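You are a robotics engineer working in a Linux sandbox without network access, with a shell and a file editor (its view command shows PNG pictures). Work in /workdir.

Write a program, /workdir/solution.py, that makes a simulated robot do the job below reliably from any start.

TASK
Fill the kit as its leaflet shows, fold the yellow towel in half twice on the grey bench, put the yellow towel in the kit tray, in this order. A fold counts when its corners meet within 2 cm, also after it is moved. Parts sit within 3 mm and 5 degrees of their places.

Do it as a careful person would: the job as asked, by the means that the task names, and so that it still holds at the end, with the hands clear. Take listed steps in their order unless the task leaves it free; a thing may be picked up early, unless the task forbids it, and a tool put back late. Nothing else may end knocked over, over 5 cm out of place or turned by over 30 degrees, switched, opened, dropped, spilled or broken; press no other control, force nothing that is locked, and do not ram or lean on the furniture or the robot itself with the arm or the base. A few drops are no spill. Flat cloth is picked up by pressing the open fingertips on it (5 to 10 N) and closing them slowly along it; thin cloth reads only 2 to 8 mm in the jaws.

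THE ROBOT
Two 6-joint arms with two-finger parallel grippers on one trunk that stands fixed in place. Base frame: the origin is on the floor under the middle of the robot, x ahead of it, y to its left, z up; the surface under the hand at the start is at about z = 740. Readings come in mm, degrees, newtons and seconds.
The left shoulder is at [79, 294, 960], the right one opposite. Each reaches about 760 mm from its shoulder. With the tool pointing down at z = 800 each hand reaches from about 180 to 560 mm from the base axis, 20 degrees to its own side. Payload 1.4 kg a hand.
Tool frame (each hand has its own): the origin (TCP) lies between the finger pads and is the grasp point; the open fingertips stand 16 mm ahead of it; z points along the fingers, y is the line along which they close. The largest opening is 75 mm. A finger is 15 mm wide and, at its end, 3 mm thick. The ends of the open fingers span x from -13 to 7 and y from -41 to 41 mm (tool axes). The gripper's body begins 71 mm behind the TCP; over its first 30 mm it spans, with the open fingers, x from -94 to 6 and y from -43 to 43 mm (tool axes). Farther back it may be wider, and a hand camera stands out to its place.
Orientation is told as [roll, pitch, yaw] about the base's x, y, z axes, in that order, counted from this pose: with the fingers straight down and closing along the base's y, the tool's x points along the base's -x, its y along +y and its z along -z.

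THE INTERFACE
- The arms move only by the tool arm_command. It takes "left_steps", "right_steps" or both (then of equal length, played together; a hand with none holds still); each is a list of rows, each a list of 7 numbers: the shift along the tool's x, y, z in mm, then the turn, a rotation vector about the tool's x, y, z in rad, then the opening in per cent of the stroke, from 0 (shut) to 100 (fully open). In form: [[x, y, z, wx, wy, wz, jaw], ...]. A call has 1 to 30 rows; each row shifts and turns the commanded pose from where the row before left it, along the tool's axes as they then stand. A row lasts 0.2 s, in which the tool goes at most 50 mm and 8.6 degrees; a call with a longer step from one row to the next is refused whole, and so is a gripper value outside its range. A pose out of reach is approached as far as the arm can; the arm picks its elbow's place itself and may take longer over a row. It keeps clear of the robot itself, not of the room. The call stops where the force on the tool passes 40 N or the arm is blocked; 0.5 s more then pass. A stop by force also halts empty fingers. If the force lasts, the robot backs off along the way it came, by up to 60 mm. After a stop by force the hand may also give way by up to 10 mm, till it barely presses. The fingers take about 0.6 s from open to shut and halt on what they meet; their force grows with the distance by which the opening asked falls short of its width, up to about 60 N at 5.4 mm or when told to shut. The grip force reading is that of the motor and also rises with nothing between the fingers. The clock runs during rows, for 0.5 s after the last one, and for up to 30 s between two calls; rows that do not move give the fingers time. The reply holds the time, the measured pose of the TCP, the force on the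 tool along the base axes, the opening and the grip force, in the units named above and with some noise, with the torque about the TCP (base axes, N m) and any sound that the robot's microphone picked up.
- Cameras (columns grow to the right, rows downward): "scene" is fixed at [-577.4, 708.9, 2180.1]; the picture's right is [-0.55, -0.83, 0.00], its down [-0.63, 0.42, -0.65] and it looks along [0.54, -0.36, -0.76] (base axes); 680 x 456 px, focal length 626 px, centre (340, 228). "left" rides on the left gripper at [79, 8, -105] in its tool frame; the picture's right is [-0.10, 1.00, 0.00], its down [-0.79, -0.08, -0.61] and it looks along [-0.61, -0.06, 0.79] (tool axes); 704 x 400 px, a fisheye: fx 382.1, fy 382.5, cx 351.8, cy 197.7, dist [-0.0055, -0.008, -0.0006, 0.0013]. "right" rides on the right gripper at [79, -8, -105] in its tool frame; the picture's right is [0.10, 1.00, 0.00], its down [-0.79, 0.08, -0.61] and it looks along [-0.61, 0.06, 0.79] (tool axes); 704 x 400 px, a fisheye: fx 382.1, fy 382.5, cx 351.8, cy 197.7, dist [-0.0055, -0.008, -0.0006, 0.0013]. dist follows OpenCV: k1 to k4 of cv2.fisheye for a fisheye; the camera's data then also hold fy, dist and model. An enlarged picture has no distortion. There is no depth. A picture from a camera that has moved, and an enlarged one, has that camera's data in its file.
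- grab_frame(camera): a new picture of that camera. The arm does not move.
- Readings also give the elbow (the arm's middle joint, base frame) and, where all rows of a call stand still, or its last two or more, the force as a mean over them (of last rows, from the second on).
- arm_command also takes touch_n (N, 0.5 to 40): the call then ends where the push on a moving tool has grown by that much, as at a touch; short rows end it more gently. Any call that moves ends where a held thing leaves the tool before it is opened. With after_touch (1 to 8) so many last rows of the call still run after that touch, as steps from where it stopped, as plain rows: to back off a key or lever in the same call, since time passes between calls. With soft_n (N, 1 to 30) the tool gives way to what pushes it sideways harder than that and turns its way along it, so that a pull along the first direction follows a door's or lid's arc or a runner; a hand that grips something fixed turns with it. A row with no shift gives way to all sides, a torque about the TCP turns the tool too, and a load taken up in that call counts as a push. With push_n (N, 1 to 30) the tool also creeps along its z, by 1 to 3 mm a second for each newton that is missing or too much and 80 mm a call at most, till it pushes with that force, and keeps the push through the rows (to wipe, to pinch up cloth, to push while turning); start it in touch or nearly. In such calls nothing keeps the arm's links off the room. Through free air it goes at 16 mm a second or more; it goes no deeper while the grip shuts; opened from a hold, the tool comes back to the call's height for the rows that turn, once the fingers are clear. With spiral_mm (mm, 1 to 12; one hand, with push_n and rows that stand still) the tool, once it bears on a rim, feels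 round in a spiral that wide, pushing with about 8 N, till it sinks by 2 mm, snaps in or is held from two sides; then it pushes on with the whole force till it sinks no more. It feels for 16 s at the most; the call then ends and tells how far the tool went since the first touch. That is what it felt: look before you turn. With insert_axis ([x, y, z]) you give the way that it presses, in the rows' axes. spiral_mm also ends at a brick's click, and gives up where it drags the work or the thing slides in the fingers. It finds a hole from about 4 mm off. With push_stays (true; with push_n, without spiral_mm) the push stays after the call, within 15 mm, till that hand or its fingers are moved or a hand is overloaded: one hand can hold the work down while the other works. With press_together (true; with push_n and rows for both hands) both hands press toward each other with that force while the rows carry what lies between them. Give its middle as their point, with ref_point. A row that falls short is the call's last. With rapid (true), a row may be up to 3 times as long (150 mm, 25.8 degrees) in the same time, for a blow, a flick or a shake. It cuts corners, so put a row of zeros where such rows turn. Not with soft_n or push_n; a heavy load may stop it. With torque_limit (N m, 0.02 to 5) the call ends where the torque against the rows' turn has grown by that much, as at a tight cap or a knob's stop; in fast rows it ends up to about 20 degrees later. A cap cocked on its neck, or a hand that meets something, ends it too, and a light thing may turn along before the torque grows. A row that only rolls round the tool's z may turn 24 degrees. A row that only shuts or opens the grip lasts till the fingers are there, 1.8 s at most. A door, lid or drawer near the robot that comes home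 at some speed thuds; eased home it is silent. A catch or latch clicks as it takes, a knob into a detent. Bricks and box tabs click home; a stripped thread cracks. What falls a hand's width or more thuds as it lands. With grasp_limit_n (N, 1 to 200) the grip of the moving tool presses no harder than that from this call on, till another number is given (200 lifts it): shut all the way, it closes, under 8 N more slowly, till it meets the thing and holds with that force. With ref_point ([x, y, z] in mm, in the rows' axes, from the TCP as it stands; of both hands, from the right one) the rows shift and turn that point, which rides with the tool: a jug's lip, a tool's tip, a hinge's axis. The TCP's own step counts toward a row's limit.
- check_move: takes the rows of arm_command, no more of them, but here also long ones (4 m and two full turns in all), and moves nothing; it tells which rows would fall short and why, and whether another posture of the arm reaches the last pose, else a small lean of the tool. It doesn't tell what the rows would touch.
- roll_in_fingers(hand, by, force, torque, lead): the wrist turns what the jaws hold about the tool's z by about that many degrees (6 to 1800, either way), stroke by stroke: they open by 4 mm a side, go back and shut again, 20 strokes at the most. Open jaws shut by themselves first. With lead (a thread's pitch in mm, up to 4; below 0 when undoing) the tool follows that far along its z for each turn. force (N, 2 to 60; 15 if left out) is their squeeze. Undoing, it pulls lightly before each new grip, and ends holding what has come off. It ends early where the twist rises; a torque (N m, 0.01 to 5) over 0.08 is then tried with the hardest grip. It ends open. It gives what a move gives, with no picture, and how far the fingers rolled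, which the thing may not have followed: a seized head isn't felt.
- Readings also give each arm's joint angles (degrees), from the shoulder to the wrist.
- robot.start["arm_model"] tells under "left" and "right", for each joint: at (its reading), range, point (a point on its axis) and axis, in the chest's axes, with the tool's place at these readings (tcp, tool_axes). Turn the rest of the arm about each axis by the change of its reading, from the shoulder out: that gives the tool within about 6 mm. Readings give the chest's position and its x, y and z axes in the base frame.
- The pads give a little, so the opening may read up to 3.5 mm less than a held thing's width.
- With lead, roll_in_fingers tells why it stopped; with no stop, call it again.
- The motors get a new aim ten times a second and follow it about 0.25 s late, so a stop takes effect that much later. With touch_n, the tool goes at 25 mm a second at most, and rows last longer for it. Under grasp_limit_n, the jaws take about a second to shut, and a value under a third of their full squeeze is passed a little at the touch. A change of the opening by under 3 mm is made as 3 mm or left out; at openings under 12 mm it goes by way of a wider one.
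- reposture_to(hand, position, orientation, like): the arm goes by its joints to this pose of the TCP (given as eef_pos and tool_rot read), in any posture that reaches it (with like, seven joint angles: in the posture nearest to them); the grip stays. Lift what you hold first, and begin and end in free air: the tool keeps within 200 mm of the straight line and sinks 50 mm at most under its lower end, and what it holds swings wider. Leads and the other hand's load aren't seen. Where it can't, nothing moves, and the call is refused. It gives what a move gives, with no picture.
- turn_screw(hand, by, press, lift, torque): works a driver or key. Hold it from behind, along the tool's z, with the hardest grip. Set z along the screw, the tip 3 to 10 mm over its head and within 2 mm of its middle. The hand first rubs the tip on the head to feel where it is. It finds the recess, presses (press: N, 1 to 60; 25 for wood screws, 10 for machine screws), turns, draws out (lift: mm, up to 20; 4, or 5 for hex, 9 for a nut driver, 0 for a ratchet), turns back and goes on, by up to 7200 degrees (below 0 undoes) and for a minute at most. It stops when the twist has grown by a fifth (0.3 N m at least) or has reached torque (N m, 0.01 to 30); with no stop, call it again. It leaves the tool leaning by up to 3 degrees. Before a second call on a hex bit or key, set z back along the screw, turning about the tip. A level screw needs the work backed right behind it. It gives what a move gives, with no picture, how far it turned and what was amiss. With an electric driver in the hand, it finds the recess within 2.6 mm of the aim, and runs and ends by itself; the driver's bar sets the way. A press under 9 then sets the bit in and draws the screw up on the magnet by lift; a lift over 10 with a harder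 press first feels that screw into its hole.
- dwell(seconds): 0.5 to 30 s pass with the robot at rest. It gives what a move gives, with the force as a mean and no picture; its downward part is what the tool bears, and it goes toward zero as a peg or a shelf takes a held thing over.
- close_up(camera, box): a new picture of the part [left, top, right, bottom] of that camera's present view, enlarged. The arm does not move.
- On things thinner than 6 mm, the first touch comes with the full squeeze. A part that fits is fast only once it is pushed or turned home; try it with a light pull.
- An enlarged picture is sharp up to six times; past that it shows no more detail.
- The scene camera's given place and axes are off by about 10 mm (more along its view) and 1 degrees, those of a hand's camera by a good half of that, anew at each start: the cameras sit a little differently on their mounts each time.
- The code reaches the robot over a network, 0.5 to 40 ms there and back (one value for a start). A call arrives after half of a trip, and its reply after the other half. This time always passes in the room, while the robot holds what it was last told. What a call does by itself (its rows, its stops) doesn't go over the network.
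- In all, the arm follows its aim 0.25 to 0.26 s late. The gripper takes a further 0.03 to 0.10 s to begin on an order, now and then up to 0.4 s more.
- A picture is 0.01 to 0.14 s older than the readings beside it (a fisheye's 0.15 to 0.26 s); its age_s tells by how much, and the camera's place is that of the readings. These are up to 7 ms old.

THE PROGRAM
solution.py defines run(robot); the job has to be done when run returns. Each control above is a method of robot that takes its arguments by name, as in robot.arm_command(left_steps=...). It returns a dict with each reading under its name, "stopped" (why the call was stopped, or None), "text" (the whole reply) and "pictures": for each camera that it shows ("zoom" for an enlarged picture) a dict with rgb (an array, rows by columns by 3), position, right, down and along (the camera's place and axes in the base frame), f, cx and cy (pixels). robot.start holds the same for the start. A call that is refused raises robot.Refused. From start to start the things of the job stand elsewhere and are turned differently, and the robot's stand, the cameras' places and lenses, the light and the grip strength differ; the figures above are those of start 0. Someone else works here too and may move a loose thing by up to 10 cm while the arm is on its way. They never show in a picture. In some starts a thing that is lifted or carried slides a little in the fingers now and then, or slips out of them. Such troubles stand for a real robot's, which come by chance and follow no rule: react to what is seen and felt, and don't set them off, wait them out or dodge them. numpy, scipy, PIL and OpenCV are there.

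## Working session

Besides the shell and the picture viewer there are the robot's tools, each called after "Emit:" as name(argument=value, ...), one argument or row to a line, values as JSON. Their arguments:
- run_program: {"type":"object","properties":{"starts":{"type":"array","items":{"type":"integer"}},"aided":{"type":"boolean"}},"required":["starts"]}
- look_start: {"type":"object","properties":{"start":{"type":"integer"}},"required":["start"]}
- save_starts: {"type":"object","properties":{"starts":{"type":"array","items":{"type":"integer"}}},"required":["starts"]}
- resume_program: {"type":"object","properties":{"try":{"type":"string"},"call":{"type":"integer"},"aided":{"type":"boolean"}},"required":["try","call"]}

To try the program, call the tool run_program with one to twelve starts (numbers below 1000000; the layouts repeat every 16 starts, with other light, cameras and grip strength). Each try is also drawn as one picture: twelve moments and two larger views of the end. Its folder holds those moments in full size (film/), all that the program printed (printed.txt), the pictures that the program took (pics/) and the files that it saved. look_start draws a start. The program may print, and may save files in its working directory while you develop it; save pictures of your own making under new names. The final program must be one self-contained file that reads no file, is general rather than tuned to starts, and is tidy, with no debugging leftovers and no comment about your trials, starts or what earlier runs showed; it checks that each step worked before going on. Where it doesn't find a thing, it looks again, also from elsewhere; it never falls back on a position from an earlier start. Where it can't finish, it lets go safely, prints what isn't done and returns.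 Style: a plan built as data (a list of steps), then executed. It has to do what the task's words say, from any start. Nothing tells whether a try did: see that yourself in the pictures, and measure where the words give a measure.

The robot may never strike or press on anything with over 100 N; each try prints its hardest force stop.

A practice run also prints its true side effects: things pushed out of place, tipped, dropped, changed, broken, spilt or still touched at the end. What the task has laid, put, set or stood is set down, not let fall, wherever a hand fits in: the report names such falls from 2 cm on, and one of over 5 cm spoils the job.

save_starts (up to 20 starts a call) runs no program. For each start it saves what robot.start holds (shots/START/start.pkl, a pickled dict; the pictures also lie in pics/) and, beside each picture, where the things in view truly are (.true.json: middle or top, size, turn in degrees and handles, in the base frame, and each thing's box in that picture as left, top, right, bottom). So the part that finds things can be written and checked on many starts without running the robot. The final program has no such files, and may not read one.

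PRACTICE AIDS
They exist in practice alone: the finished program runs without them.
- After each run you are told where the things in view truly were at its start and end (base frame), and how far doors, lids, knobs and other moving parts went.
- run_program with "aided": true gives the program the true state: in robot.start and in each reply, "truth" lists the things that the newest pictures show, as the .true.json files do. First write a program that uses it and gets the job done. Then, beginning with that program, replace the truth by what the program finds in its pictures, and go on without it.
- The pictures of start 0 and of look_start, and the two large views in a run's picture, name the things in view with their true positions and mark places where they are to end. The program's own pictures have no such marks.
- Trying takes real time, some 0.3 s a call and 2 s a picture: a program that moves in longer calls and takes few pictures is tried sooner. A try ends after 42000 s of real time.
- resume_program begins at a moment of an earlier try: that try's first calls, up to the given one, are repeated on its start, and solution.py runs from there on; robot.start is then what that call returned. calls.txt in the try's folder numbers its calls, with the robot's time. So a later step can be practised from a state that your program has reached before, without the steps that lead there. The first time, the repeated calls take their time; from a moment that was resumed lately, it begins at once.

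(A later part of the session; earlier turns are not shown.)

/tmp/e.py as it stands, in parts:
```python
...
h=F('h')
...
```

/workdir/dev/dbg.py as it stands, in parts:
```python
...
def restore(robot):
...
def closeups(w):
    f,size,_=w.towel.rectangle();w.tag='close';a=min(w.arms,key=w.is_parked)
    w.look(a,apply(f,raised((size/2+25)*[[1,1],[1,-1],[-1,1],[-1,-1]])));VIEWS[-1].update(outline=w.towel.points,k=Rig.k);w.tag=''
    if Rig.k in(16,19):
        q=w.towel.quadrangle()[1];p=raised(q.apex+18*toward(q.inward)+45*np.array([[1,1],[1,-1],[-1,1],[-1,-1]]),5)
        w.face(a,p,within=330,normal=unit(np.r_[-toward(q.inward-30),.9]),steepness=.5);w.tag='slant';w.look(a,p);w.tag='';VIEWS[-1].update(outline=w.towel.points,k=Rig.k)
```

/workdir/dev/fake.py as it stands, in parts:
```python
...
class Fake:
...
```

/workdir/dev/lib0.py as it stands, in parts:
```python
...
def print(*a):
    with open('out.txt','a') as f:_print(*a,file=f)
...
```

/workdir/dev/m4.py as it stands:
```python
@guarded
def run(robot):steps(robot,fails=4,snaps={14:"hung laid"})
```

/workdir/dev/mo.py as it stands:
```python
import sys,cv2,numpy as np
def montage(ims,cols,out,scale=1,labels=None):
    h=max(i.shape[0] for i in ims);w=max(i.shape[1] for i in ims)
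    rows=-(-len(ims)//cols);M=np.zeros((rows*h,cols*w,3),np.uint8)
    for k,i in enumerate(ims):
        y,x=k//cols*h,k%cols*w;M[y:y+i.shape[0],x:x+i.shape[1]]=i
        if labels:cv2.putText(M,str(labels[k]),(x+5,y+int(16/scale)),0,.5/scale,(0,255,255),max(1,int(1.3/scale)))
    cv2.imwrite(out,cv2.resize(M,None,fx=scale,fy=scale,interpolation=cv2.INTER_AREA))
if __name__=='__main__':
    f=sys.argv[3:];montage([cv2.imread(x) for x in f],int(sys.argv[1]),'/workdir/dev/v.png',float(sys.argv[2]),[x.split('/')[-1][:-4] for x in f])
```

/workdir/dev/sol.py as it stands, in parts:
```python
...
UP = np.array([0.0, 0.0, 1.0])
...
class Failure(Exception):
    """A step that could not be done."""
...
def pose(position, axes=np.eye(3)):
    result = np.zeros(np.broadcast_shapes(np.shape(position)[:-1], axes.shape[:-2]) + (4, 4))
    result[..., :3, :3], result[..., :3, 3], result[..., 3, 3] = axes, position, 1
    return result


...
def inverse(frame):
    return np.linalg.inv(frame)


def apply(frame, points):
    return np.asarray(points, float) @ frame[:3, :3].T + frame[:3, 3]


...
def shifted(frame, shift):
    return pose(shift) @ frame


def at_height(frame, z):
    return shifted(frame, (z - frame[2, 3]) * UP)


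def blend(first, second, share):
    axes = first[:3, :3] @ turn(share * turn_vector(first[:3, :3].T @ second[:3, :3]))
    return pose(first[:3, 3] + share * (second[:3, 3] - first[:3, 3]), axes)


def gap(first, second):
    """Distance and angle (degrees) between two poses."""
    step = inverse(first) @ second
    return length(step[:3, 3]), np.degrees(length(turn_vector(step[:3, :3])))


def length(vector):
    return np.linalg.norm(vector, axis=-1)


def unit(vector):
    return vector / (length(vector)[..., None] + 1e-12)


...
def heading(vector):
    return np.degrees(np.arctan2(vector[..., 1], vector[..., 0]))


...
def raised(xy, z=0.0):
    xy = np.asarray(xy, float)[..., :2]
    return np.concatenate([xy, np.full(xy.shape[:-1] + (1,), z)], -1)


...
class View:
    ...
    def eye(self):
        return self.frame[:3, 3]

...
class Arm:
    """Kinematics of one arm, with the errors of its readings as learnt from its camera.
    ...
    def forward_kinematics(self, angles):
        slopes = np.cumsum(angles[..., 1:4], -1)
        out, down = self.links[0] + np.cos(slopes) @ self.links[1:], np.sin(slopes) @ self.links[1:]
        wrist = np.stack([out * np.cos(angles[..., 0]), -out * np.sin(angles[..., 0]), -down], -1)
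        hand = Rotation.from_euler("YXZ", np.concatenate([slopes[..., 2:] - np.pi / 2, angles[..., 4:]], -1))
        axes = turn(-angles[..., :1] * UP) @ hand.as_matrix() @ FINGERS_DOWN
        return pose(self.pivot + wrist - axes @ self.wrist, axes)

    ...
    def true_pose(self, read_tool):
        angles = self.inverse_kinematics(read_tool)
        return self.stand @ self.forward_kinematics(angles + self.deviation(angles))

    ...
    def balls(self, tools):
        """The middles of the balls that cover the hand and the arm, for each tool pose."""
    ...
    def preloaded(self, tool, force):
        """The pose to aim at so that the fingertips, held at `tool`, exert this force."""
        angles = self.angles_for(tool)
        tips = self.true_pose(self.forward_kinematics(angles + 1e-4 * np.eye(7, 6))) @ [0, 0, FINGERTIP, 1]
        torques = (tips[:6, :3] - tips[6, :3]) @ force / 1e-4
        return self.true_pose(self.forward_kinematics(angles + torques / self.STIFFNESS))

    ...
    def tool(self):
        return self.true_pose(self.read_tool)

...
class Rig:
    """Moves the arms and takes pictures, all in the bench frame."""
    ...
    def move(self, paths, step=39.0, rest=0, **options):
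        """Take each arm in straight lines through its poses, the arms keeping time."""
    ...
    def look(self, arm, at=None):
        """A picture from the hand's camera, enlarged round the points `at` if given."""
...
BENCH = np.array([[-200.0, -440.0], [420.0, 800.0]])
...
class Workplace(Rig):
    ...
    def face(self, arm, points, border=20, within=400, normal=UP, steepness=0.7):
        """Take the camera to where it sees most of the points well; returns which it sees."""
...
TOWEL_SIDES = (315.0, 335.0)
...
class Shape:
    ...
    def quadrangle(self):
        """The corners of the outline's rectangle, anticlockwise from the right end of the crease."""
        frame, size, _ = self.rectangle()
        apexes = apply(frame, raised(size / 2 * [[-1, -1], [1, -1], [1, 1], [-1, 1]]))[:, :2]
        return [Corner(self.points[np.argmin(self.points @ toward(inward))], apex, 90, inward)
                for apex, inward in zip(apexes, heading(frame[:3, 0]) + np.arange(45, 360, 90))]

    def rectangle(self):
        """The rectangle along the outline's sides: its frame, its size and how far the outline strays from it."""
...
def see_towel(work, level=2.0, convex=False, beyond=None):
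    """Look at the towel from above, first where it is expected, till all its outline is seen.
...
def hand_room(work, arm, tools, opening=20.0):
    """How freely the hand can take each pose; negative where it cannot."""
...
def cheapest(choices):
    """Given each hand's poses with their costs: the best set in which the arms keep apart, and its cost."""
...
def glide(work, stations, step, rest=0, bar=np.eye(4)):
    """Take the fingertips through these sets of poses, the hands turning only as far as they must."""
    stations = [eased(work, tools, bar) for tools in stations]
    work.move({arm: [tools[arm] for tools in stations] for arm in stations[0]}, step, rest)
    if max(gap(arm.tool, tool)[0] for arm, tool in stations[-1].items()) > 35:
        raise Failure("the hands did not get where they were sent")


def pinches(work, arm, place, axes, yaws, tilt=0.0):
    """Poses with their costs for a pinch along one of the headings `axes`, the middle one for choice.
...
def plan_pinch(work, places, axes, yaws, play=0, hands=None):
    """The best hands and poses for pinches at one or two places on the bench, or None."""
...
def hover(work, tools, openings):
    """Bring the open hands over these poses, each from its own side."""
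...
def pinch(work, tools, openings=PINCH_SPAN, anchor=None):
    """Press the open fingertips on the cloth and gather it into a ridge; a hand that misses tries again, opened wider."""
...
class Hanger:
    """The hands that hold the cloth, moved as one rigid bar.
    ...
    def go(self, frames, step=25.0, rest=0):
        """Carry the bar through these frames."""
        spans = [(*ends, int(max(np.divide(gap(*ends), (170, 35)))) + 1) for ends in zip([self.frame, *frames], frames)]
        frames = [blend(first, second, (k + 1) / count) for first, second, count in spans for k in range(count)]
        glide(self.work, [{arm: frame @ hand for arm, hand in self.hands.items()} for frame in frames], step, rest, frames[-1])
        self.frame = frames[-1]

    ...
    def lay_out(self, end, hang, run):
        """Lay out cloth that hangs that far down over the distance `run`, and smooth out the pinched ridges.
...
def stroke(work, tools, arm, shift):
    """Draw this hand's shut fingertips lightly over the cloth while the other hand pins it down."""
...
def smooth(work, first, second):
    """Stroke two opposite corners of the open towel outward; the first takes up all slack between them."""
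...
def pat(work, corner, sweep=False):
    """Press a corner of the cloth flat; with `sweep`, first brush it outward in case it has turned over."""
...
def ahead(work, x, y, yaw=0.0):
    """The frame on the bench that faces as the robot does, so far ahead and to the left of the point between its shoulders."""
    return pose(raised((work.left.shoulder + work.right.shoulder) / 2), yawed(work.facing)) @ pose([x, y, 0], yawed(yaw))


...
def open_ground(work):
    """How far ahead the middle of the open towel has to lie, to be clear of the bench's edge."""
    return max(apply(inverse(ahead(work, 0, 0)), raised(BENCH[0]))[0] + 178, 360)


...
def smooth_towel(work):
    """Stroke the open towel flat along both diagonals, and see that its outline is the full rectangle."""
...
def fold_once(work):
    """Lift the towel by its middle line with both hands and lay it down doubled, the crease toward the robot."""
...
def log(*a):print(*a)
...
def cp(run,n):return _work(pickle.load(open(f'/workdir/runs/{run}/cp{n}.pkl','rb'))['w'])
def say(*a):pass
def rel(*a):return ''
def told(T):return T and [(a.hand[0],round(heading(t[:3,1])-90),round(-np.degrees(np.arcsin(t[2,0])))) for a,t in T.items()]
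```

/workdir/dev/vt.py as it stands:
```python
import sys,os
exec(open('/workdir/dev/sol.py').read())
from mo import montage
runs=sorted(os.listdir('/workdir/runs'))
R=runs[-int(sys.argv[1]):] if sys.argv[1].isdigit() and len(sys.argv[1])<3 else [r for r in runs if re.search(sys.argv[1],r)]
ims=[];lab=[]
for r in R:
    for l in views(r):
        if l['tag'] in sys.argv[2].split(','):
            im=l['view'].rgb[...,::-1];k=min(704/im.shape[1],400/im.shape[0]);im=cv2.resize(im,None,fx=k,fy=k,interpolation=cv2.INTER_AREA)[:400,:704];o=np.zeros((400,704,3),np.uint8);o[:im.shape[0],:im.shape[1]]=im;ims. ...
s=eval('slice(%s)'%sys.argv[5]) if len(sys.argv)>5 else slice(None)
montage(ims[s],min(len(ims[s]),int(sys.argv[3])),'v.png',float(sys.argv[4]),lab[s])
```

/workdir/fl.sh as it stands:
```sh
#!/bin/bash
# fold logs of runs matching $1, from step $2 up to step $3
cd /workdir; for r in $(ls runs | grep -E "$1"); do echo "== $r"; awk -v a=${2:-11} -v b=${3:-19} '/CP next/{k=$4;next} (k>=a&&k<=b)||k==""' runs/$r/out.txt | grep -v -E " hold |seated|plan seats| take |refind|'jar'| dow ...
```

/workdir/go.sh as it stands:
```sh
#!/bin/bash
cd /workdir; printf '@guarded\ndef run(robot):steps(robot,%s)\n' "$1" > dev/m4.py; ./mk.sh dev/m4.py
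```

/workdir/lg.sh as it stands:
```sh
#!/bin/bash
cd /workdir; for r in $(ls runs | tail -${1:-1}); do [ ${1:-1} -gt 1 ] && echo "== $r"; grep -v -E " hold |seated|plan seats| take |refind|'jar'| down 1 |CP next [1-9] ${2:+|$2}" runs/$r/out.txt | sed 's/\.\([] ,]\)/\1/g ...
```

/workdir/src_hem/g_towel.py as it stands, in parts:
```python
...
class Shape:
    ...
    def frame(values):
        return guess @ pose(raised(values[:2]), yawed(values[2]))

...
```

```bash
cd /workdir; ./fl.sh '^138_start(12)$' 11 11 | head -22; ./fl.sh '^138_start4$' 10 10 '' 260 | tail -16; cd dev; MIN=0.7 python3 vs.py '^138_start(12|0)$' 6 0.7 0,18
```

```text
== 138_start12
214: smooth ['r',-31,0,'l',-31,0] 45
220: stroked 0.0/39.2N z2 0.0/38.9N z24 [[208,27,4],[-86,-52,1],[-151,258,4],[145,350,3]]
223: stroked 0.0/39.7N z27 0.0/38.8N z1 [[211,38,4],[-86,-51,1],[-145,266,4],[146,353,4]]
229: shape 0.9 [31 150] 11 [297 317] 22 [-9,9,-15,8] [[211,38,4],[-86,-50,1],[-145,266,4],[145,353,4]]
229: smooth ['l',-123,0,'r',57,21] 42
235: stroked 0.0/39.4N z30 0.0/38.4N z3 [[209,41,13],[-96,-23,1],[-181,292,3],[118,360,5]]
238: stroked 0.0/39.2N z2 0.0/38.3N z34 [[214,40,4],[-75,-24,1],[-178,292,4],[130,347,5]]
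245: shape 0.9 [22 164] 14 [291 316] 18 [6,-10,3,-18] [[214,40,4],[-75,-24,1],[-176,291,5],[130,347,5]]
246: FAIL smooth the towel the towel does not lie flat
274: smooth ['l',-41,0,'r',-41,0] 44
280: stroked 0.0/39.2N z29 0.0/36.0N z1 [[162,27,3],[-141,-2,1],[-136,325,1],[168,343,5]]
283: stroked 0.0/39.9N z2 0.0/36.2N z26 [[158,20,2],[-139,-4,1],[-142,319,1],[167,344,5]]
289: shape 0.92 [16 171] -177 [305 319] 20 [-8,6,-9,18] [[158,20,2],[-139,-4,1],[-142,319,1],[165,344,5]]
289: smooth ['r',45,12,'l',45,0] 42
296: stroked 0.0/40.3N z2 0.0/35.7N z26 [[190,-5,1],[-105,-11,1],[-141,319,1],[172,310,5]]
299: stroked 0.0/39.6N z25 0.0/35.7N z2 [[191,-2,6],[-120,8,1],[-141,321,1],[167,324,5]]
306: shape 0.91 [28 164] -179 [295 313] 20 [3,-13,4,-13] [[185,-7,3],[-120,8,1],[-141,322,1],[167,324,5]]
307: FAIL smooth the towel the towel does not lie flat
334: smooth ['r',-32,0,'l',-32,0] 36
340: stroked 0.0/39.8N z2 0.0/34.7N z27 [[193,32,3],[-100,-40,1],[-152,273,2],[141,357,5]]
343: stroked 0.0/39.8N z21 0.0/35.1N z1 [[197,46,4],[-100,-39,1],[-143,281,2],[140,360,5]]
227: pinch 'r',0.0 'l',9.4
228: wad 2.5
236: pinch 'r',3.6
238: taut 198.97 186.45
238: release 33 ['r',59,21,'l',-52,0]
239: hung 2.5/30.2N z311 3.4/5.0N z305 [[-211,55,306],[-211,40,68],[-231,325,48],[-204,260,235]]
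240: STOP stopped in row 3 left hand: the arm was blocked arm near the other arm; the commanded pose is now the measured one
240: REACH ['left hand o: row 3 row 3: the arm would meet the other arm; short by 6.0 mm and 3.0 degrees','right hand n: row 3 row 3: the arm would meet the other arm; short by 4.0 mm and 2.0 degrees'] [[23,-32,43,77,2,-30],[-30,-42,60,50,12,28]] [[39.4]]
240: FAIL spread the towel the hands did not get where they were sent
241: REACH ["left hand o: row 16 row 16: the arm would meet the robot's body; short by 9.0 mm and 0.0 degrees"]
244: REACH ['right hand n: row 18 row 18: joint 4 at its end 1 is at the shoulder; short by 11.0 mm and 2.0 degrees']
244: RESYNC 251.44,44.14
268: FAIL spread the towel the towel is nowhere to be seen
295: FAIL spread the towel the towel is nowhere to be seen
321: FAIL spread the towel the towel is nowhere to be seen
322: real time 1231
```

View /workdir/dev/v.png

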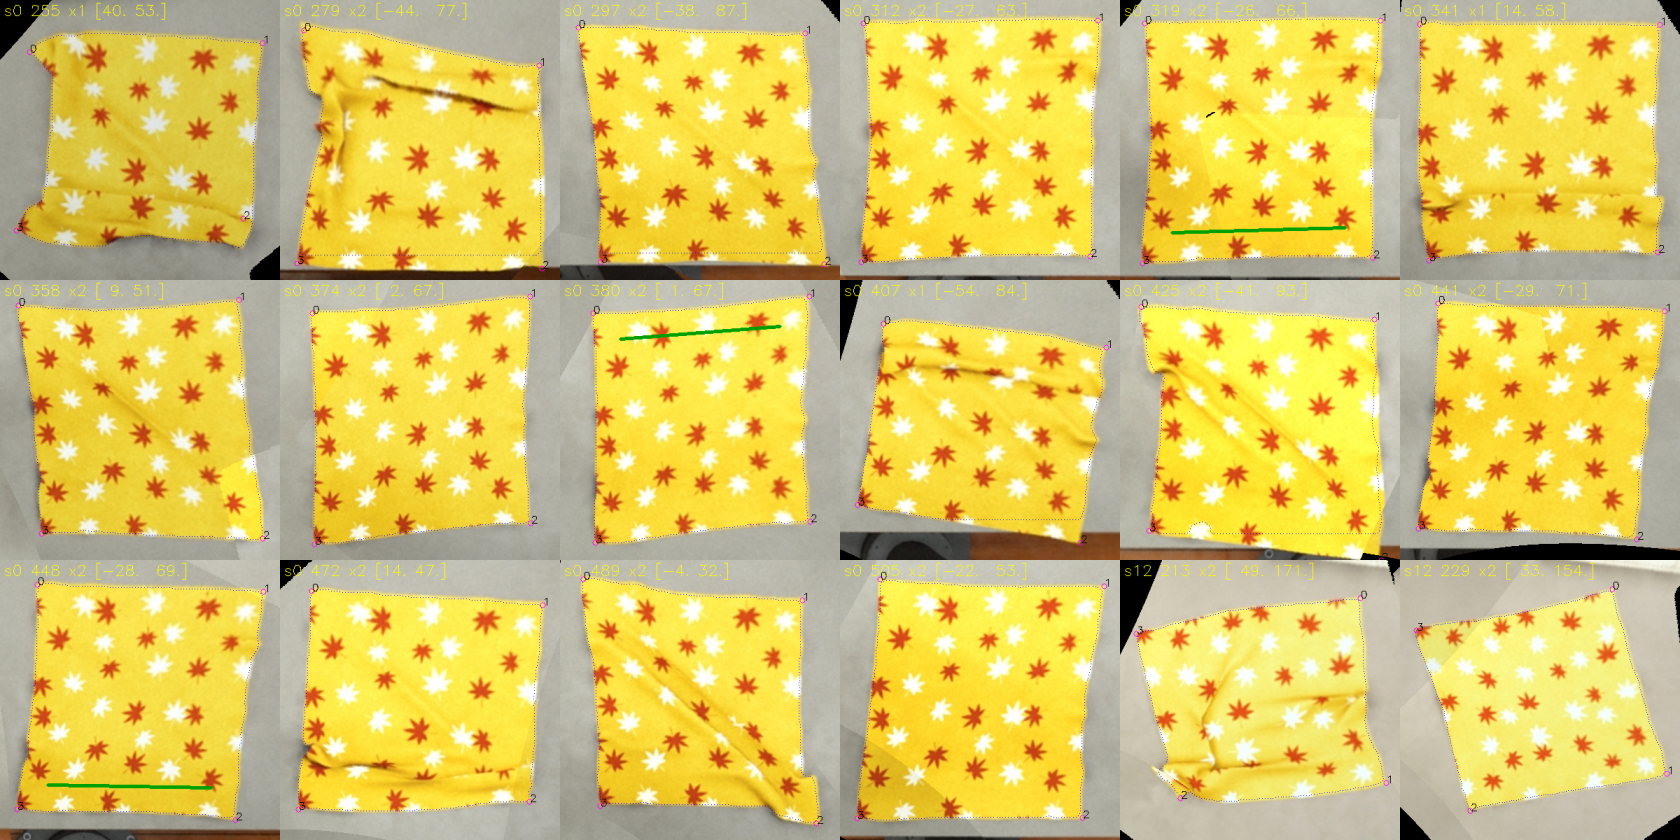

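```bash
cd /workdir && grep -h "other arm" runs/13*/out.txt | grep REACH | sed 's/.*degrees.\] //' | tail; cd dev; python3 - <<'EOF'
from sol import *
w=cp('138_start4',[int(l.split(':')[0]) for l in open('../runs/138_start4/out.txt') if 'CP next 10' in l][1])
A=np.radians([[23,-32,43,77,2,-30],[-30,-42,60,50,12,28]])
T=[a.true_pose(a.forward_kinematics(q)) for a,q in zip(w.arms,A)]
B=[a.balls(t[None])[0] for a,t in zip(w.arms,T)]
D=length(B[0][:,None]-B[1]);G=D-np.add.outer(Arm.BALL_RADII,Arm.BALL_RADII)
for k in np.argsort(G.ravel())[:6]:
    i,j=np.unravel_index(k,G.shape);print(i,j,D[i,j].round(),G[i,j].round())
print([apply(t,16*UP) for t in T])
EOF
grep -n "" ../runs/138_start4/calls.txt | sed -n '238,243p' | cut -c1-260
```

```text
[[13., -34., 47., 72., 1., 15.], [-62., -19., 16., 91., -1., -45.]] [[-2.1]]
[[38., -68., 120., 26., 6., -53.], [-57., -60., 118., 9., -29., 15.]] [[32.1]]
[[36., -103., 141., 21., 19., -59.], [-48., -85., 121., 31., -20., 23.]] [[120.1]]
[[48., -78., 137., 5., 23., -47.], [65., -74., 76., 87., -0., 2.]] [[392.8]]
[[42., -27., 37., 44., 28., 36.], [-60., -53., 89., 57., -25., 85.]] [[16.7]]
[[34., -56., 29., 75., -44., -35.], [-55., -71., 74., 10., -8., 14.]] [[-4.1]]
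[[32., -64., 107., -13., -20., -23.], [59., -74., 77., 86., -0., 2.]] [[443.6]]
[[37., -76., 124., 37., 4., -34.], [-56., -64., 123., -4., -22., 61.]] [[37.4]]
[[23., -32., 43., 77., 2., -30.], [-30., -42., 60., 50., 12., 28.]] [[39.4]]
3 7 64.0 43.0
12 12 128.0 44.0
13 12 141.0 46.0
3 9 71.0 47.0
1 7 68.0 50.0
11 9 108.0 53.0
[array([ 99.6, 256.4,  54.8]), array([103.2,  71.1,  63.1])]
238:238 452.3 s arm_command
239:239 456.5 s arm_command
240:240 458.0 s arm_command
241:241 465.1 s arm_command
242:242 466.4 s arm_command
243:243 467.4 s dwell
```

```bash
cd /workdir/dev; cat > r6.py <<'EOF'
exec(open('sol.py').read());exec(open('fake.py').read())
import sys
_e=eased
def eased(w,t,bar=np.eye(4)):
    r=_e(w,t,bar)
    if len(r)==2 and V:
        B=[a.balls(r[a][None])[0] for a in w.arms];G=length(B[0][:,None]-B[1])-np.add.outer(Arm.BALL_RADII,Arm.BALL_RADII)
        print('  ',apply(inverse(ahead(w,0,0))@r[w.left],16*UP).round(),'apart',G.min().round(),[int(k) for k in np.unravel_index(G.argmin(),G.shape)],[round(gap(t[a],r[a])[1]) for a in w.arms],[round(hand_room(w,a,r[a][None])[0]) for a in w.arms])
    return r
for span in (186,130):
    w=cp('138_start4',[int(l.split(':')[0]) for l in open('../runs/138_start4/out.txt') if 'CP next 10' in l][1]);w.robot=Fake(w);w.robot.quiet=True;V=False
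    m=ahead(w,open_ground(w),50,180);ends=apply(m,[[-100,span/2,0],[-100,-span/2,0]])[:,:2];inward=heading(ends[1]-ends[0])+90
    tools=plan_pinch(w,ends,[inward-35,inward+35],[0,0],30);print(told(tools));pinch(w,tools);h=Hanger(w,tools,inward);h.go([at_height(m,345)]);V=True
    try:h.lay_out(m@pose([-85,0,0]),275,325)
    except Failure as e:print(e)
EOF
python3 r6.py
```

```text
[('r', 55, 21), ('l', -55, 0)]
pinch ('r', 4) ('l', 4)
release 33 [('r', 55, 21), ('l', -54, 0)]
   [240. 143. 325.] apart 38.0 [12, 12] [40, 0] [10, 8]
   [120. 143. 305.] apart 47.0 [12, 12] [41, 0] [10, 10]
-- hung
   [150. 143. 265.] apart 46.0 [12, 12] [8, 24] [7, 10]
   [225. 143. 206.] apart 38.0 [13, 12] [8, 8] [8, 10]
   [313. 143. 124.] apart 28.0 [12, 12] [0, 0] [10, 10]
   [425. 143.  55.] apart 37.0 [3, 7] [0, 0] [10, 10]
-- laid
   [415. 135.  36.] apart 35.0 [13, 12] [0, 16] [10, 10]
   [385. 135.   3.] apart 42.0 [13, 12] [16, 8] [8, 10]
-- open
   [445. 135.  45.] apart 37.0 [13, 12] [0, 16] [10, 10]
   [445. 180. 110.] apart 104.0 [3, 7] [0, 0] [10, 10]
-- free
[('r', 55, 42), ('l', -55, 3)]
pinch ('r', 4) ('l', 4)
release 53 [('r', 56, 42), ('l', -54, 0)]
   [240. 115. 325.] apart 38.0 [3, 7] [18, 8] [6, 10]
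   [120. 115. 305.] apart 44.0 [12, 12] [18, 16] [6, 10]
-- hung
   [150. 115. 265.] apart 41.0 [3, 1] [8, 16] [7, 10]
   [225. 115. 206.] apart 35.0 [3, 1] [0, 0] [10, 10]
   [313. 115. 124.] apart 35.0 [3, 1] [0, 0] [10, 10]
   [425. 115.  55.] apart 35.0 [3, 1] [0, 0] [10, 10]
-- laid
   [415. 107.  36.] apart 40.0 [3, 1] [0, 16] [10, 10]
   [385. 107.   3.] apart 36.0 [3, 1] [8, 0] [10, 10]
-- open
   [445. 107.  45.] apart 36.0 [3, 1] [8, 0] [10, 10]
   [445. 152. 110.] apart 93.0 [3, 7] [0, 0] [4, 10]
-- free
```

```bash
cd /workdir && ./ed <<'EOF'
h=F('h')
h.sub('''    stations = [eased(work, tools, bar) for tools in stations]''','''def pinches(''','''    path = [{arm: arm.aim for arm in stations[0]}]
    for station in stations:
        tools = eased(work, station, bar)
        if max(gap(path[-1][arm], tools[arm])[1] for arm in tools) > 12:
            path.append(eased(work, {arm: blend(path[-1][arm], tools[arm], 0.5) for arm in tools}, bar))
        path.append(tools)
    work.move({arm: [tools[arm] for tools in path[1:]] for arm in path[0]}, step, rest)
    if max(gap(arm.tool, tool)[0] for arm, tool in path[-1].items()) > 35:
        raise Failure("the hands did not get where they were sent")


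''')
h.sub('def stroke(','def pat(','''def smooth(work, tips, slack, middle):
    """Draw two opposite corners of the open towel apart by `slack`, and brush their tips outward and flat.

    The corner that lies nearer to the point `middle` goes farther.
    """
    ways = unit(tips - tips[::-1])
    axis = heading(ways[0])
    tools = plan_pinch(work, tips - 34 * ways, [axis] * 2, [(axis - 90, axis + 90)] * 2, 60)
    if tools is None:
        raise Failure("the towel's corners cannot be reached")
    log('smooth', told(tools), round(slack))
    draws = np.clip(slack / 2 + ways @ (middle - tips.mean(0)), 0, slack)

    def station(distances, z):
        shifts = raised(np.c_[distances] * ways, z)
        return eased(work, {arm: shifted(tool, shift) for (arm, tool), shift in zip(tools.items(), shifts)})

    def pressing(distances):
        return {arm: arm.preloaded(tool, -5 * UP) for arm, tool in station(distances, 0).items()}

    hover(work, tools, 0)
    for stations in ([station(0, 15), station(0, 2), pressing(0), pressing(0), pressing(draws)],
                     [station(draws + x, z) for x, z in ((0, 6), (30, 5), (28, 1))] + [pressing(draws + 28)]):
        work.move({arm: [poses[arm] for poses in stations] for arm in tools}, step=8, rest=1)
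        say(work, 'stroked')
    glide(work, [station(draws + 28, z) for z in (20, 90)], 20)


''')
i=F('i')
i.rep("hanger.lay_out(middle @ pose([-85, 0, 0])","hanger.lay_out(middle @ pose([-105, 0, 0])")
i.sub('def smooth_towel(','def fold_once(','''def smooth_towel(work):
    """Draw the open towel flat along its diagonals, till its outline is the full rectangle."""
    for count in range(6):
        tips = np.array([corner.tip for corner in work.towel.quadrangle()])
        slacks = TOWEL_DIAGONAL - length(tips[:2] - tips[2:])
        log('slacks', slacks)
        if slacks.max() < 12 and work.towel.rectangle()[2] < 11:
            closeups(work)
            return
        if count < 5:
            smooth(work, tips[np.argmax(slacks)::2], max(*slacks, 0), ahead(work, open_ground(work), 50)[:2, 3])
            see_towel(work)
    raise Failure("the towel does not lie flat")


''')
F('g').rep("TOWEL_SIDE = np.mean(TOWEL_SIDES)","TOWEL_SIDE, TOWEL_DIAGONAL = np.mean(TOWEL_SIDES), np.hypot(*TOWEL_SIDES)")
j=F('j')
j.rep('''    if laden:
''','''    if laden:
        overhang = BENCH[0, 0] + 150 - min(arm.tool[0, 3] for arm in laden)
        if work.towel is not None and overhang > 0:
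            work.move({arm: [shifted(arm.tool, [overhang, 0, 0])] for arm in laden}, step=20)
''')
EOF
./go.sh 'fails=1,snaps={14:"hung laid"}'; grep "CP next 11" runs/138_start12/out.txt
```

```text
214: CP next 11 spread_towel t 401.2 534
274: CP next 11 spread_towel t 577.5 817
334: CP next 11 spread_towel t 757.1 1084
395: CP next 11 spread_towel t 940.4 1370
```

Emit:
resume_program(
  try="138_start12",
  call=214,
  aided=true,
)

```text
start 12: the program ran to its end; ended at 707 s after 115 calls; force stops 0; side effects: none; picture: runs/139_start12/film.png
truly, at the start (base frame, mm): red plum stamp middle [544.0, -384.0, 760.0], turned -145.0 degrees; blue wave stamp middle [236.0, -366.0, 760.0], turned -152.0 degrees; green pine stamp middle [437.0, -390.0, 760.0], turned 10.0 degrees; purple iris stamp middle [486.0, -334.0, 760.0], turned -20.0 degrees; red ink jar middle [313.0, -261.0, 760.0], turned 162.0 degrees; blue ink jar middle [334.0, -370.0, 760.0], turned -70.0 degrees; green ink jar middle [480.0, -277.0, 760.0], turned 2.0 degrees; yellow towel middle [368.0, 324.0, 759.0], its own corners [[394.0, 341.0, 741.0], [380.0, 239.0, 746.0], [397.0, 271.0, 793.0], [275.0, 432.0, 741.0]], 26% lying open; grey bench top [535.0, 80.0, 740.0], turned 90.0 degrees; kit tray top [449.0, -105.0, 745.0], turned 90.0 degrees; kit tray middle [395.0, -105.0, 753.0], turned -90.0 degrees
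truly, at the end (base frame, mm): red plum stamp middle [267.0, -319.0, 765.0], turned -91.0 degrees; blue wave stamp middle [266.0, -371.0, 765.0], turned -91.0 degrees; green pine stamp middle [265.0, -423.0, 765.0], turned -91.0 degrees; purple iris stamp middle [264.0, -476.0, 765.0], turned -91.0 degrees; red ink jar middle [318.0, -334.0, 765.0], turned 56.0 degrees; blue ink jar middle [317.0, -398.0, 765.0], turned -41.0 degrees; green ink jar middle [316.0, -463.0, 765.0], turned -75.0 degrees; yellow towel middle [382.0, -40.0, 750.0], its own corners [[474.0, -77.0, 741.0], [479.0, -65.0, 741.0], [477.0, -101.0, 741.0], [460.0, -101.0, 746.0]], 24% lying open; grey bench top [535.0, 80.0, 740.0], turned 90.0 degrees; kit tray top [456.0, -400.0, 745.0], turned 89.0 degrees; kit leaflet middle [728.0, -167.0, 873.0], turned -96.0 degrees; kit tray middle [402.0, -399.0, 753.0], turned -91.0 degrees
```

```bash
cd /workdir && ./lg.sh; cd dev; python3 vs.py 1 6 0.7
```

```text
214: slacks [44.8 73.8]
214: smooth ['r', 47, 21, 'l', 47, 0] 74
218: stroked 0.0/39.4N z3 0.0/38.2N z4 [[205,24,9],[-93,7,1],[-120,343,2],[153,353,5]]
219: stroked 0.0/39.7N z1 0.0/38.4N z4 [[229,6,15],[-82,-14,1],[-108,316,4],[183,333,5]]
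226: shape 0.94 [56 157] 6 [307 324] 13 [9, -9, 6, -3] [[227,3,11],[-82,-14,1],[-108,316,4],[184,333,5]]
226: slacks [28.4 0.5]
226: smooth ['r', -38, 0, 'l', -38, 9] 28
230: stroked 0.0/39.3N z3 0.0/38.1N z2 [[227,3,9],[-89,-24,1],[-116,308,5],[184,332,5]]
231: stroked 0.0/38.8N z4 0.0/38.4N z0 [[231,9,2],[-83,-19,1],[-119,310,5],[195,344,5]]
239: shape 0.98 [55 163] 6 [313 331] 4 [6, -1, 4, 2] [[231,9,2],[-83,-19,1],[-119,310,5],[193,342,4]]
239: slacks [14.1 5.1]
239: smooth ['r', -38, 0, 'l', -38, 9] 14
243: stroked 0.0/39.1N z4 0.0/38.4N z2 [[231,9,2],[-84,-19,1],[-119,310,5],[193,342,5]]
244: stroked 0.0/39.3N z4 0.0/38.2N z0 [[236,16,2],[-78,-11,1],[-113,318,5],[201,351,5]]
250: shape 0.99 [60 169] 6 [313 334] 4 [5, -1, 3, 3] [[237,17,2],[-78,-11,1],[-113,318,5],[198,350,4]]
250: slacks [9.6 4]
252: CP next 12 smooth_towel t 520.2 523
260: pinch 'r', 2.4 'l', 2.4
260: F1 ['r', -264, 0, 'l', -264, 0] [[-2, 122, 2], [0, -121, 1]] [[140,-167,2],[-133,-167,1],[-136,166,4],[131,166,4]]
262: hung 2.4/12.2N z148 2.4/12.0N z149 [[138,-104,8],[115,-94,7],[225,211,6],[239,202,10]]
263: laid 2.4/12.3N z7 2.4/12.0N z7 [[36,-76,7],[34,-72,4],[148,242,1],[148,238,5]]
264: turned 2.4/12.1N z8 2.4/11.7N z9 [[-63,-47,7],[-62,-43,4],[185,183,1],[183,179,6]]
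268: free 0.0/36.7N z109 0.0/37.0N z110 [[-62,-47,7],[-62,-43,4],[185,183,1],[183,179,6]]
269: CP next 13 fold_once t 573.8 621
275: shape 0.5 [11 126] -48 [157 336] 3 [4, 2, 5, 2] [[-62,-47,7],[-62,-43,4],[185,183,1],[183,179,6]]
277: CP next 14 check_fold t 597.1 639
277: F2 71 ['l', -48, 27, 'r', -48, -27]
283: STOP stopped in row 11 left hand: the held thing left the tool; the commanded pose is now the measured one
284: pinch 'l', 3.6
285: tent [-97 -1 65] [[30,-121,7],[30,-125,6],[38,127,1],[39,122,6]]
289: pinch 'r', 8.8
290: wad 5.8
290: ridge 5.8 [[-97, -1, 66], [22, 0, 19]] [[30,-118,7],[30,-122,6],[41,112,1],[45,96,5]]
293: hung 3.6/10.6N z150 5.6/30.3N z146 [175,109,13] [[-8,-6,5],[35,18,16],[27,35,38]] SPREAD 63
295: laid 3.6/10.5N z11 5.4/29.6N z19 [103,42,1] [[1,14,0],[9,-23,0],[-16,0,10]] SPREAD 38
297: CP next 15 fold_again t 651.9 791
299: slid 3.6/10.7N z10 32.3/0.1N z16 [79,27,1] [[5,12,0],[2,-25,0],[-15,-23,6]] SPREAD 41
302: alone 0.0/18.3N z120 32.3/0.0N z16 [78,28,1] [[6,12,0],[2,-25,0],[-15,-23,6]] SPREAD 41
304: CP next 16 change_grip t 665.9 843
324: shape 0.15 [-21 66] 17 [181 162] 30 [94, 7, 14, 50] [78,28,1] [[6,12,0],[2,-25,0],[-15,-23,6]] SPREAD 41
327: FAIL check the second fold the towel's corners do not meet
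329: CP next 10 check_stack t 707.2 979
329: real time 979
```

View /workdir/dev/v.png

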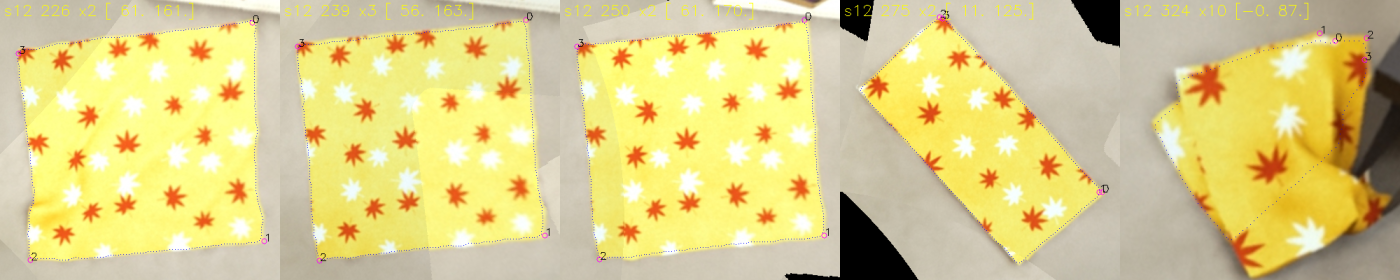

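```bash
cd /workdir/dev; python3 vt.py '^139' snap 3 0.85
```

```text
(no output)
```

View /workdir/dev/v.png

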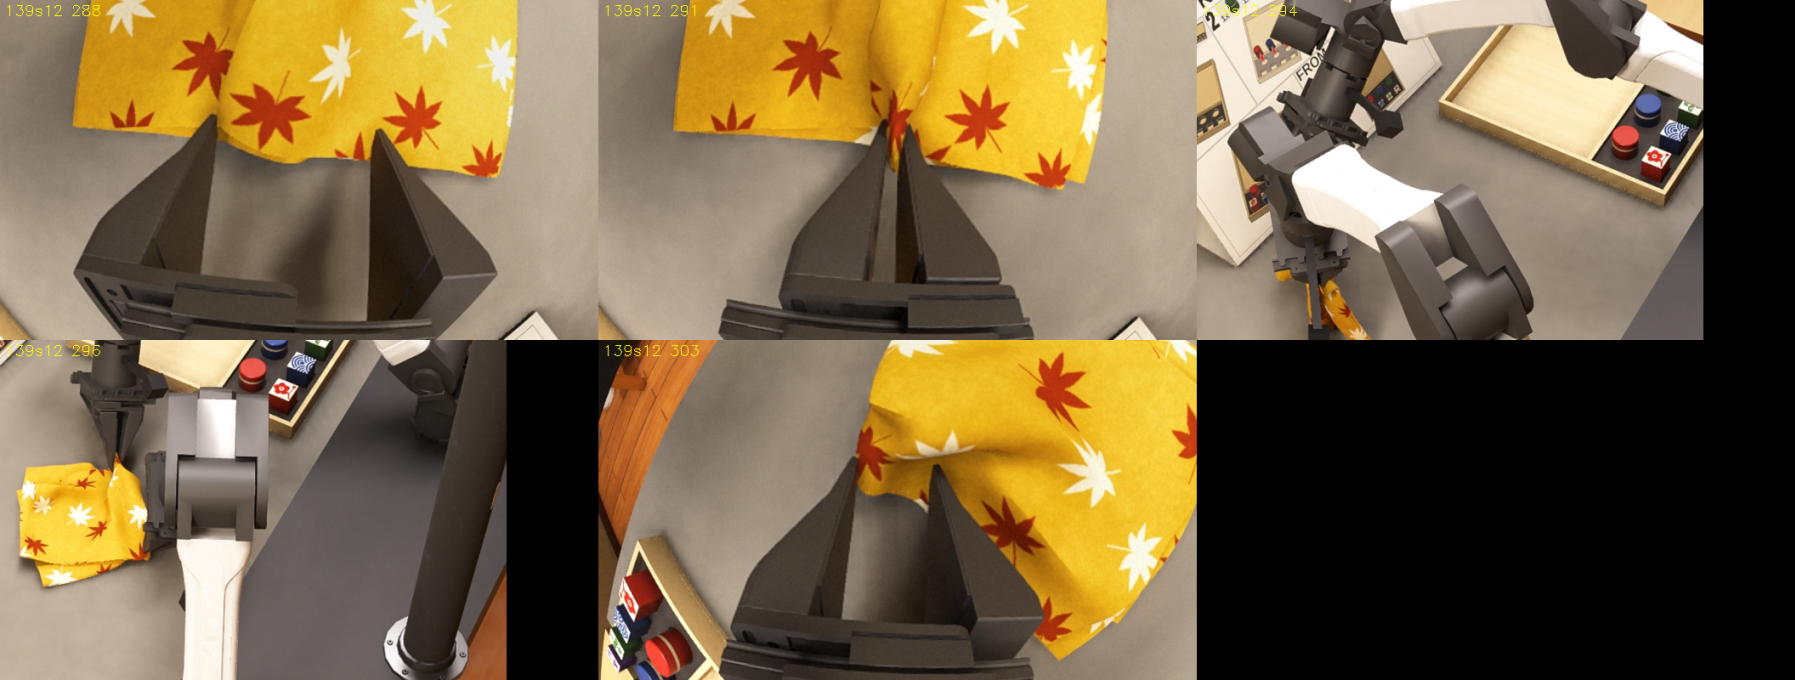

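```bash
cd /workdir && cat > dev/m5.py <<'EOF'
@guarded
def run(robot):
    work,k=restore(robot);Rig.k=k
    (left, right), (frame, (width, depth), _) = work.arms, work.towel.rectangle()
    crease, yaw = frame @ pose([-width / 2, 0, 0]), heading(frame[:3, 0])
    tools, cost = cheapest({left: pinches(work, left, apply(crease, [16, 0, 0]), yaw + 90, yaw),
                            right: pinches(work, right, apply(crease, [width - 28, 0, 8]), yaw + 90, yaw)})
    log(told(tools))
    pinch(work, {left: tools[left]},56)
    p=apply(crease,[[width-20,y,z] for y in(-130,130) for z in (-10,70)])
    work.face(right,p,within=420,normal=unit(crease[:3,0]+.6*UP),steepness=.3)
    for z in (4,20,35,50,80,110,50,20,4):
        work.move({left:[shifted(tools[left],z*UP)]},step=8,rest=1)
        log(z,rel(frame));work.tag='snap';work.look(right,p)
EOF
./mk.sh dev/m5.py; sed -n '276,278p' runs/139_start12/calls.txt
```

```text
276 596.0 s close_up
277 597.1 s dwell
278 601.2 s arm_command
```

Emit:
resume_program(
  try="139_start12",
  call=277,
  aided=true,
)

```text
start 12: the program ran to its end; ended at 637 s after 27 calls; force stops 0; side effects: kit towel is still touched; picture: runs/140_start12/film.png
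truly, at the start (base frame, mm): red plum stamp middle [544.0, -384.0, 760.0], turned -145.0 degrees; blue wave stamp middle [236.0, -366.0, 760.0], turned -152.0 degrees; green pine stamp middle [437.0, -390.0, 760.0], turned 10.0 degrees; purple iris stamp middle [486.0, -334.0, 760.0], turned -20.0 degrees; red ink jar middle [313.0, -261.0, 760.0], turned 162.0 degrees; blue ink jar middle [334.0, -370.0, 760.0], turned -70.0 degrees; green ink jar middle [480.0, -277.0, 760.0], turned 2.0 degrees; yellow towel middle [368.0, 324.0, 759.0], its own corners [[394.0, 341.0, 741.0], [380.0, 239.0, 746.0], [397.0, 271.0, 793.0], [275.0, 432.0, 741.0]], 26% lying open; grey bench top [535.0, 80.0, 740.0], turned 90.0 degrees; kit tray top [449.0, -105.0, 745.0], turned 90.0 degrees; kit tray middle [395.0, -105.0, 753.0], turned -90.0 degrees
truly, at the end (base frame, mm): red plum stamp middle [267.0, -319.0, 765.0], turned -91.0 degrees; blue wave stamp middle [266.0, -371.0, 765.0], turned -91.0 degrees; green pine stamp middle [265.0, -423.0, 765.0], turned -91.0 degrees; purple iris stamp middle [264.0, -476.0, 765.0], turned -91.0 degrees; red ink jar middle [318.0, -334.0, 765.0], turned 56.0 degrees; blue ink jar middle [317.0, -398.0, 765.0], turned -41.0 degrees; green ink jar middle [316.0, -463.0, 765.0], turned -75.0 degrees; yellow towel middle [400.0, 39.0, 748.0], its own corners [[341.0, -61.0, 747.0], [338.0, -60.0, 746.0], [532.0, 54.0, 741.0], [529.0, 49.0, 746.0]], 30% lying open; grey bench top [535.0, 80.0, 740.0], turned 90.0 degrees; kit tray top [456.0, -400.0, 745.0], turned 89.0 degrees; kit leaflet middle [728.0, -167.0, 873.0], turned -96.0 degrees; kit tray middle [402.0, -399.0, 753.0], turned -91.0 degrees
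```

```bash
cd /workdir && ./lg.sh; cd dev; python3 vt.py 1 snap 3 0.75
```

```text
277: ['l', -48, 33, 'r', -48, -21]
283: pinch 'l', 7.1
284: wad 3.4
287: 4 [[48,-161,7],[49,-163,6],[59,163,1],[61,159,6]]
289: 20 [[49,-160,7],[49,-161,6],[58,163,1],[61,158,6]]
291: 35 [[48,-155,7],[48,-158,6],[57,158,1],[58,154,6]]
293: 50 [[44,-147,7],[45,-149,6],[54,151,1],[56,146,6]]
295: 80 [[32,-127,7],[32,-129,6],[51,132,1],[52,127,6]]
297: 110 [[16,-101,6],[16,-104,5],[48,103,1],[49,97,6]]
299: 50 [[16,-103,7],[15,-105,6],[48,109,1],[49,104,6]]
301: 20 [[17,-103,7],[15,-105,6],[52,112,1],[53,106,6]]
303: 4 [[17,-103,7],[14,-105,6],[60,115,1],[62,110,6]]
304: real time 300
```

View /workdir/dev/v.png

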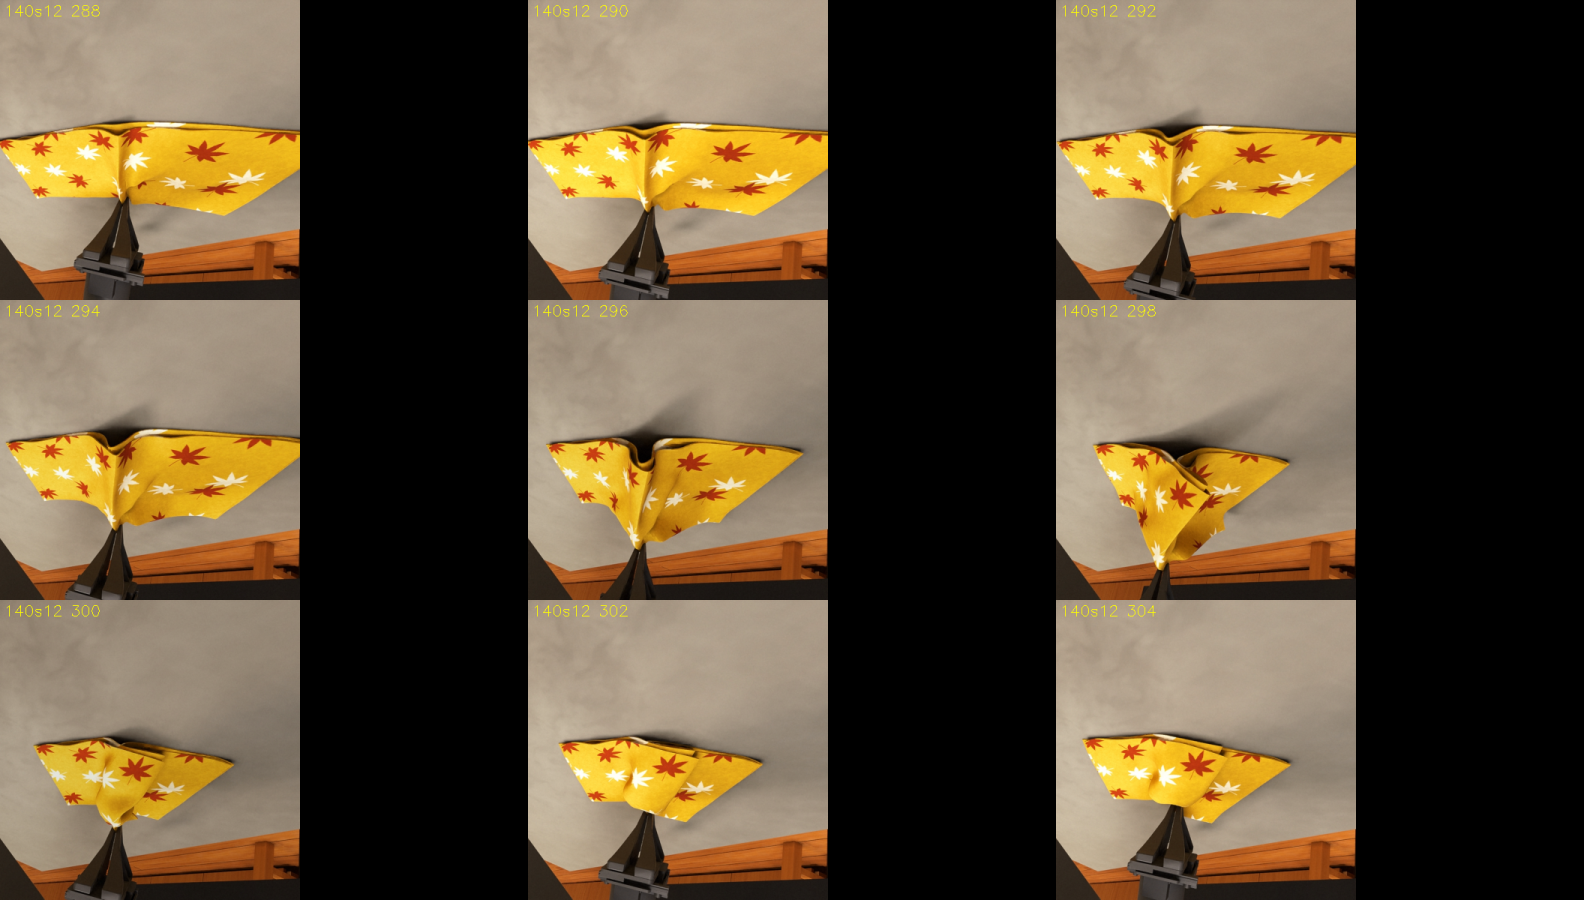

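```bash
cd /workdir && ./ed <<'EOF'
i=F('i')
i.rep("apply(crease, [-14, 0, 22])","apply(crease, [16, 0, 0])")
i.rep("[width - 55, 0, 18]","[width - 28, 0, 10]")
i.sub("    bite, *lift = ","    log('tent'",'''    pinch(work, {left: tools[left]}, 50)
    work.move({left: [shifted(tools[left], 62 * UP)]}, step=8)
''')
i.rep("right.jaw = 70","right.jaw = 52")
EOF
./go.sh 'fails=1,last=15,snaps={14:"laid"}'
```

```text
(no output)
```

Emit:
resume_program(
  try="139_start12",
  call=277,
  aided=true,
)

```text
start 12: the program ran to its end; ended at 649 s after 18 calls; force stops 0; side effects: kit towel is still touched; picture: runs/141_start12/film.png
truly, at the start (base frame, mm): red plum stamp middle [544.0, -384.0, 760.0], turned -145.0 degrees; blue wave stamp middle [236.0, -366.0, 760.0], turned -152.0 degrees; green pine stamp middle [437.0, -390.0, 760.0], turned 10.0 degrees; purple iris stamp middle [486.0, -334.0, 760.0], turned -20.0 degrees; red ink jar middle [313.0, -261.0, 760.0], turned 162.0 degrees; blue ink jar middle [334.0, -370.0, 760.0], turned -70.0 degrees; green ink jar middle [480.0, -277.0, 760.0], turned 2.0 degrees; yellow towel middle [368.0, 324.0, 759.0], its own corners [[394.0, 341.0, 741.0], [380.0, 239.0, 746.0], [397.0, 271.0, 793.0], [275.0, 432.0, 741.0]], 26% lying open; grey bench top [535.0, 80.0, 740.0], turned 90.0 degrees; kit tray top [449.0, -105.0, 745.0], turned 90.0 degrees; kit tray middle [395.0, -105.0, 753.0], turned -90.0 degrees
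truly, at the end (base frame, mm): red plum stamp middle [267.0, -319.0, 765.0], turned -91.0 degrees; blue wave stamp middle [266.0, -371.0, 765.0], turned -91.0 degrees; green pine stamp middle [265.0, -423.0, 765.0], turned -91.0 degrees; purple iris stamp middle [264.0, -476.0, 765.0], turned -91.0 degrees; red ink jar middle [318.0, -334.0, 765.0], turned 56.0 degrees; blue ink jar middle [317.0, -398.0, 765.0], turned -41.0 degrees; green ink jar middle [316.0, -463.0, 765.0], turned -75.0 degrees; yellow towel middle [408.0, -49.0, 749.0], its own corners [[504.0, -88.0, 741.0], [512.0, -53.0, 741.0], [521.0, -46.0, 742.0], [507.0, -68.0, 749.0]], 26% lying open; grey bench top [535.0, 80.0, 740.0], turned 90.0 degrees; kit tray top [456.0, -400.0, 745.0], turned 89.0 degrees; kit tray middle [402.0, -399.0, 753.0], turned -91.0 degrees; kit leaflet middle [728.0, -167.0, 873.0], turned -96.0 degrees
```

```bash
cd /workdir && ./lg.sh; cd dev; python3 vt.py 1 snap 3 0.75
```

```text
277: F2 71 ['l', -48, 36, 'r', -48, -18]
283: STOP stopped in row 9 left hand: the held thing left the tool; the commanded pose is now the measured one
284: pinch 'l', 3.2
285: tent [-67 -1 64] [[44,-155,8],[42,-154,6],[46,150,1],[47,146,6]]
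289: pinch 'r', 4.2
289: ridge 4.2 [[-67, -1, 64], [48, -1, 8]] [[55,-137,5],[44,-147,7],[49,142,1],[54,131,5]]
292: hung 3.2/17.7N z146 4.2/11.7N z147 [172,124,1] [[15,-4,2],[9,-22,15],[33,10,26]] SPREAD 43
293: laid 3.4/18.4N z11 4.2/12.3N z11 [109,17,1] [[8,35,0],[17,42,1],[3,20,8]] SPREAD 45
295: CP next 15 fold_again t 648.9 151
295: real time 151
```

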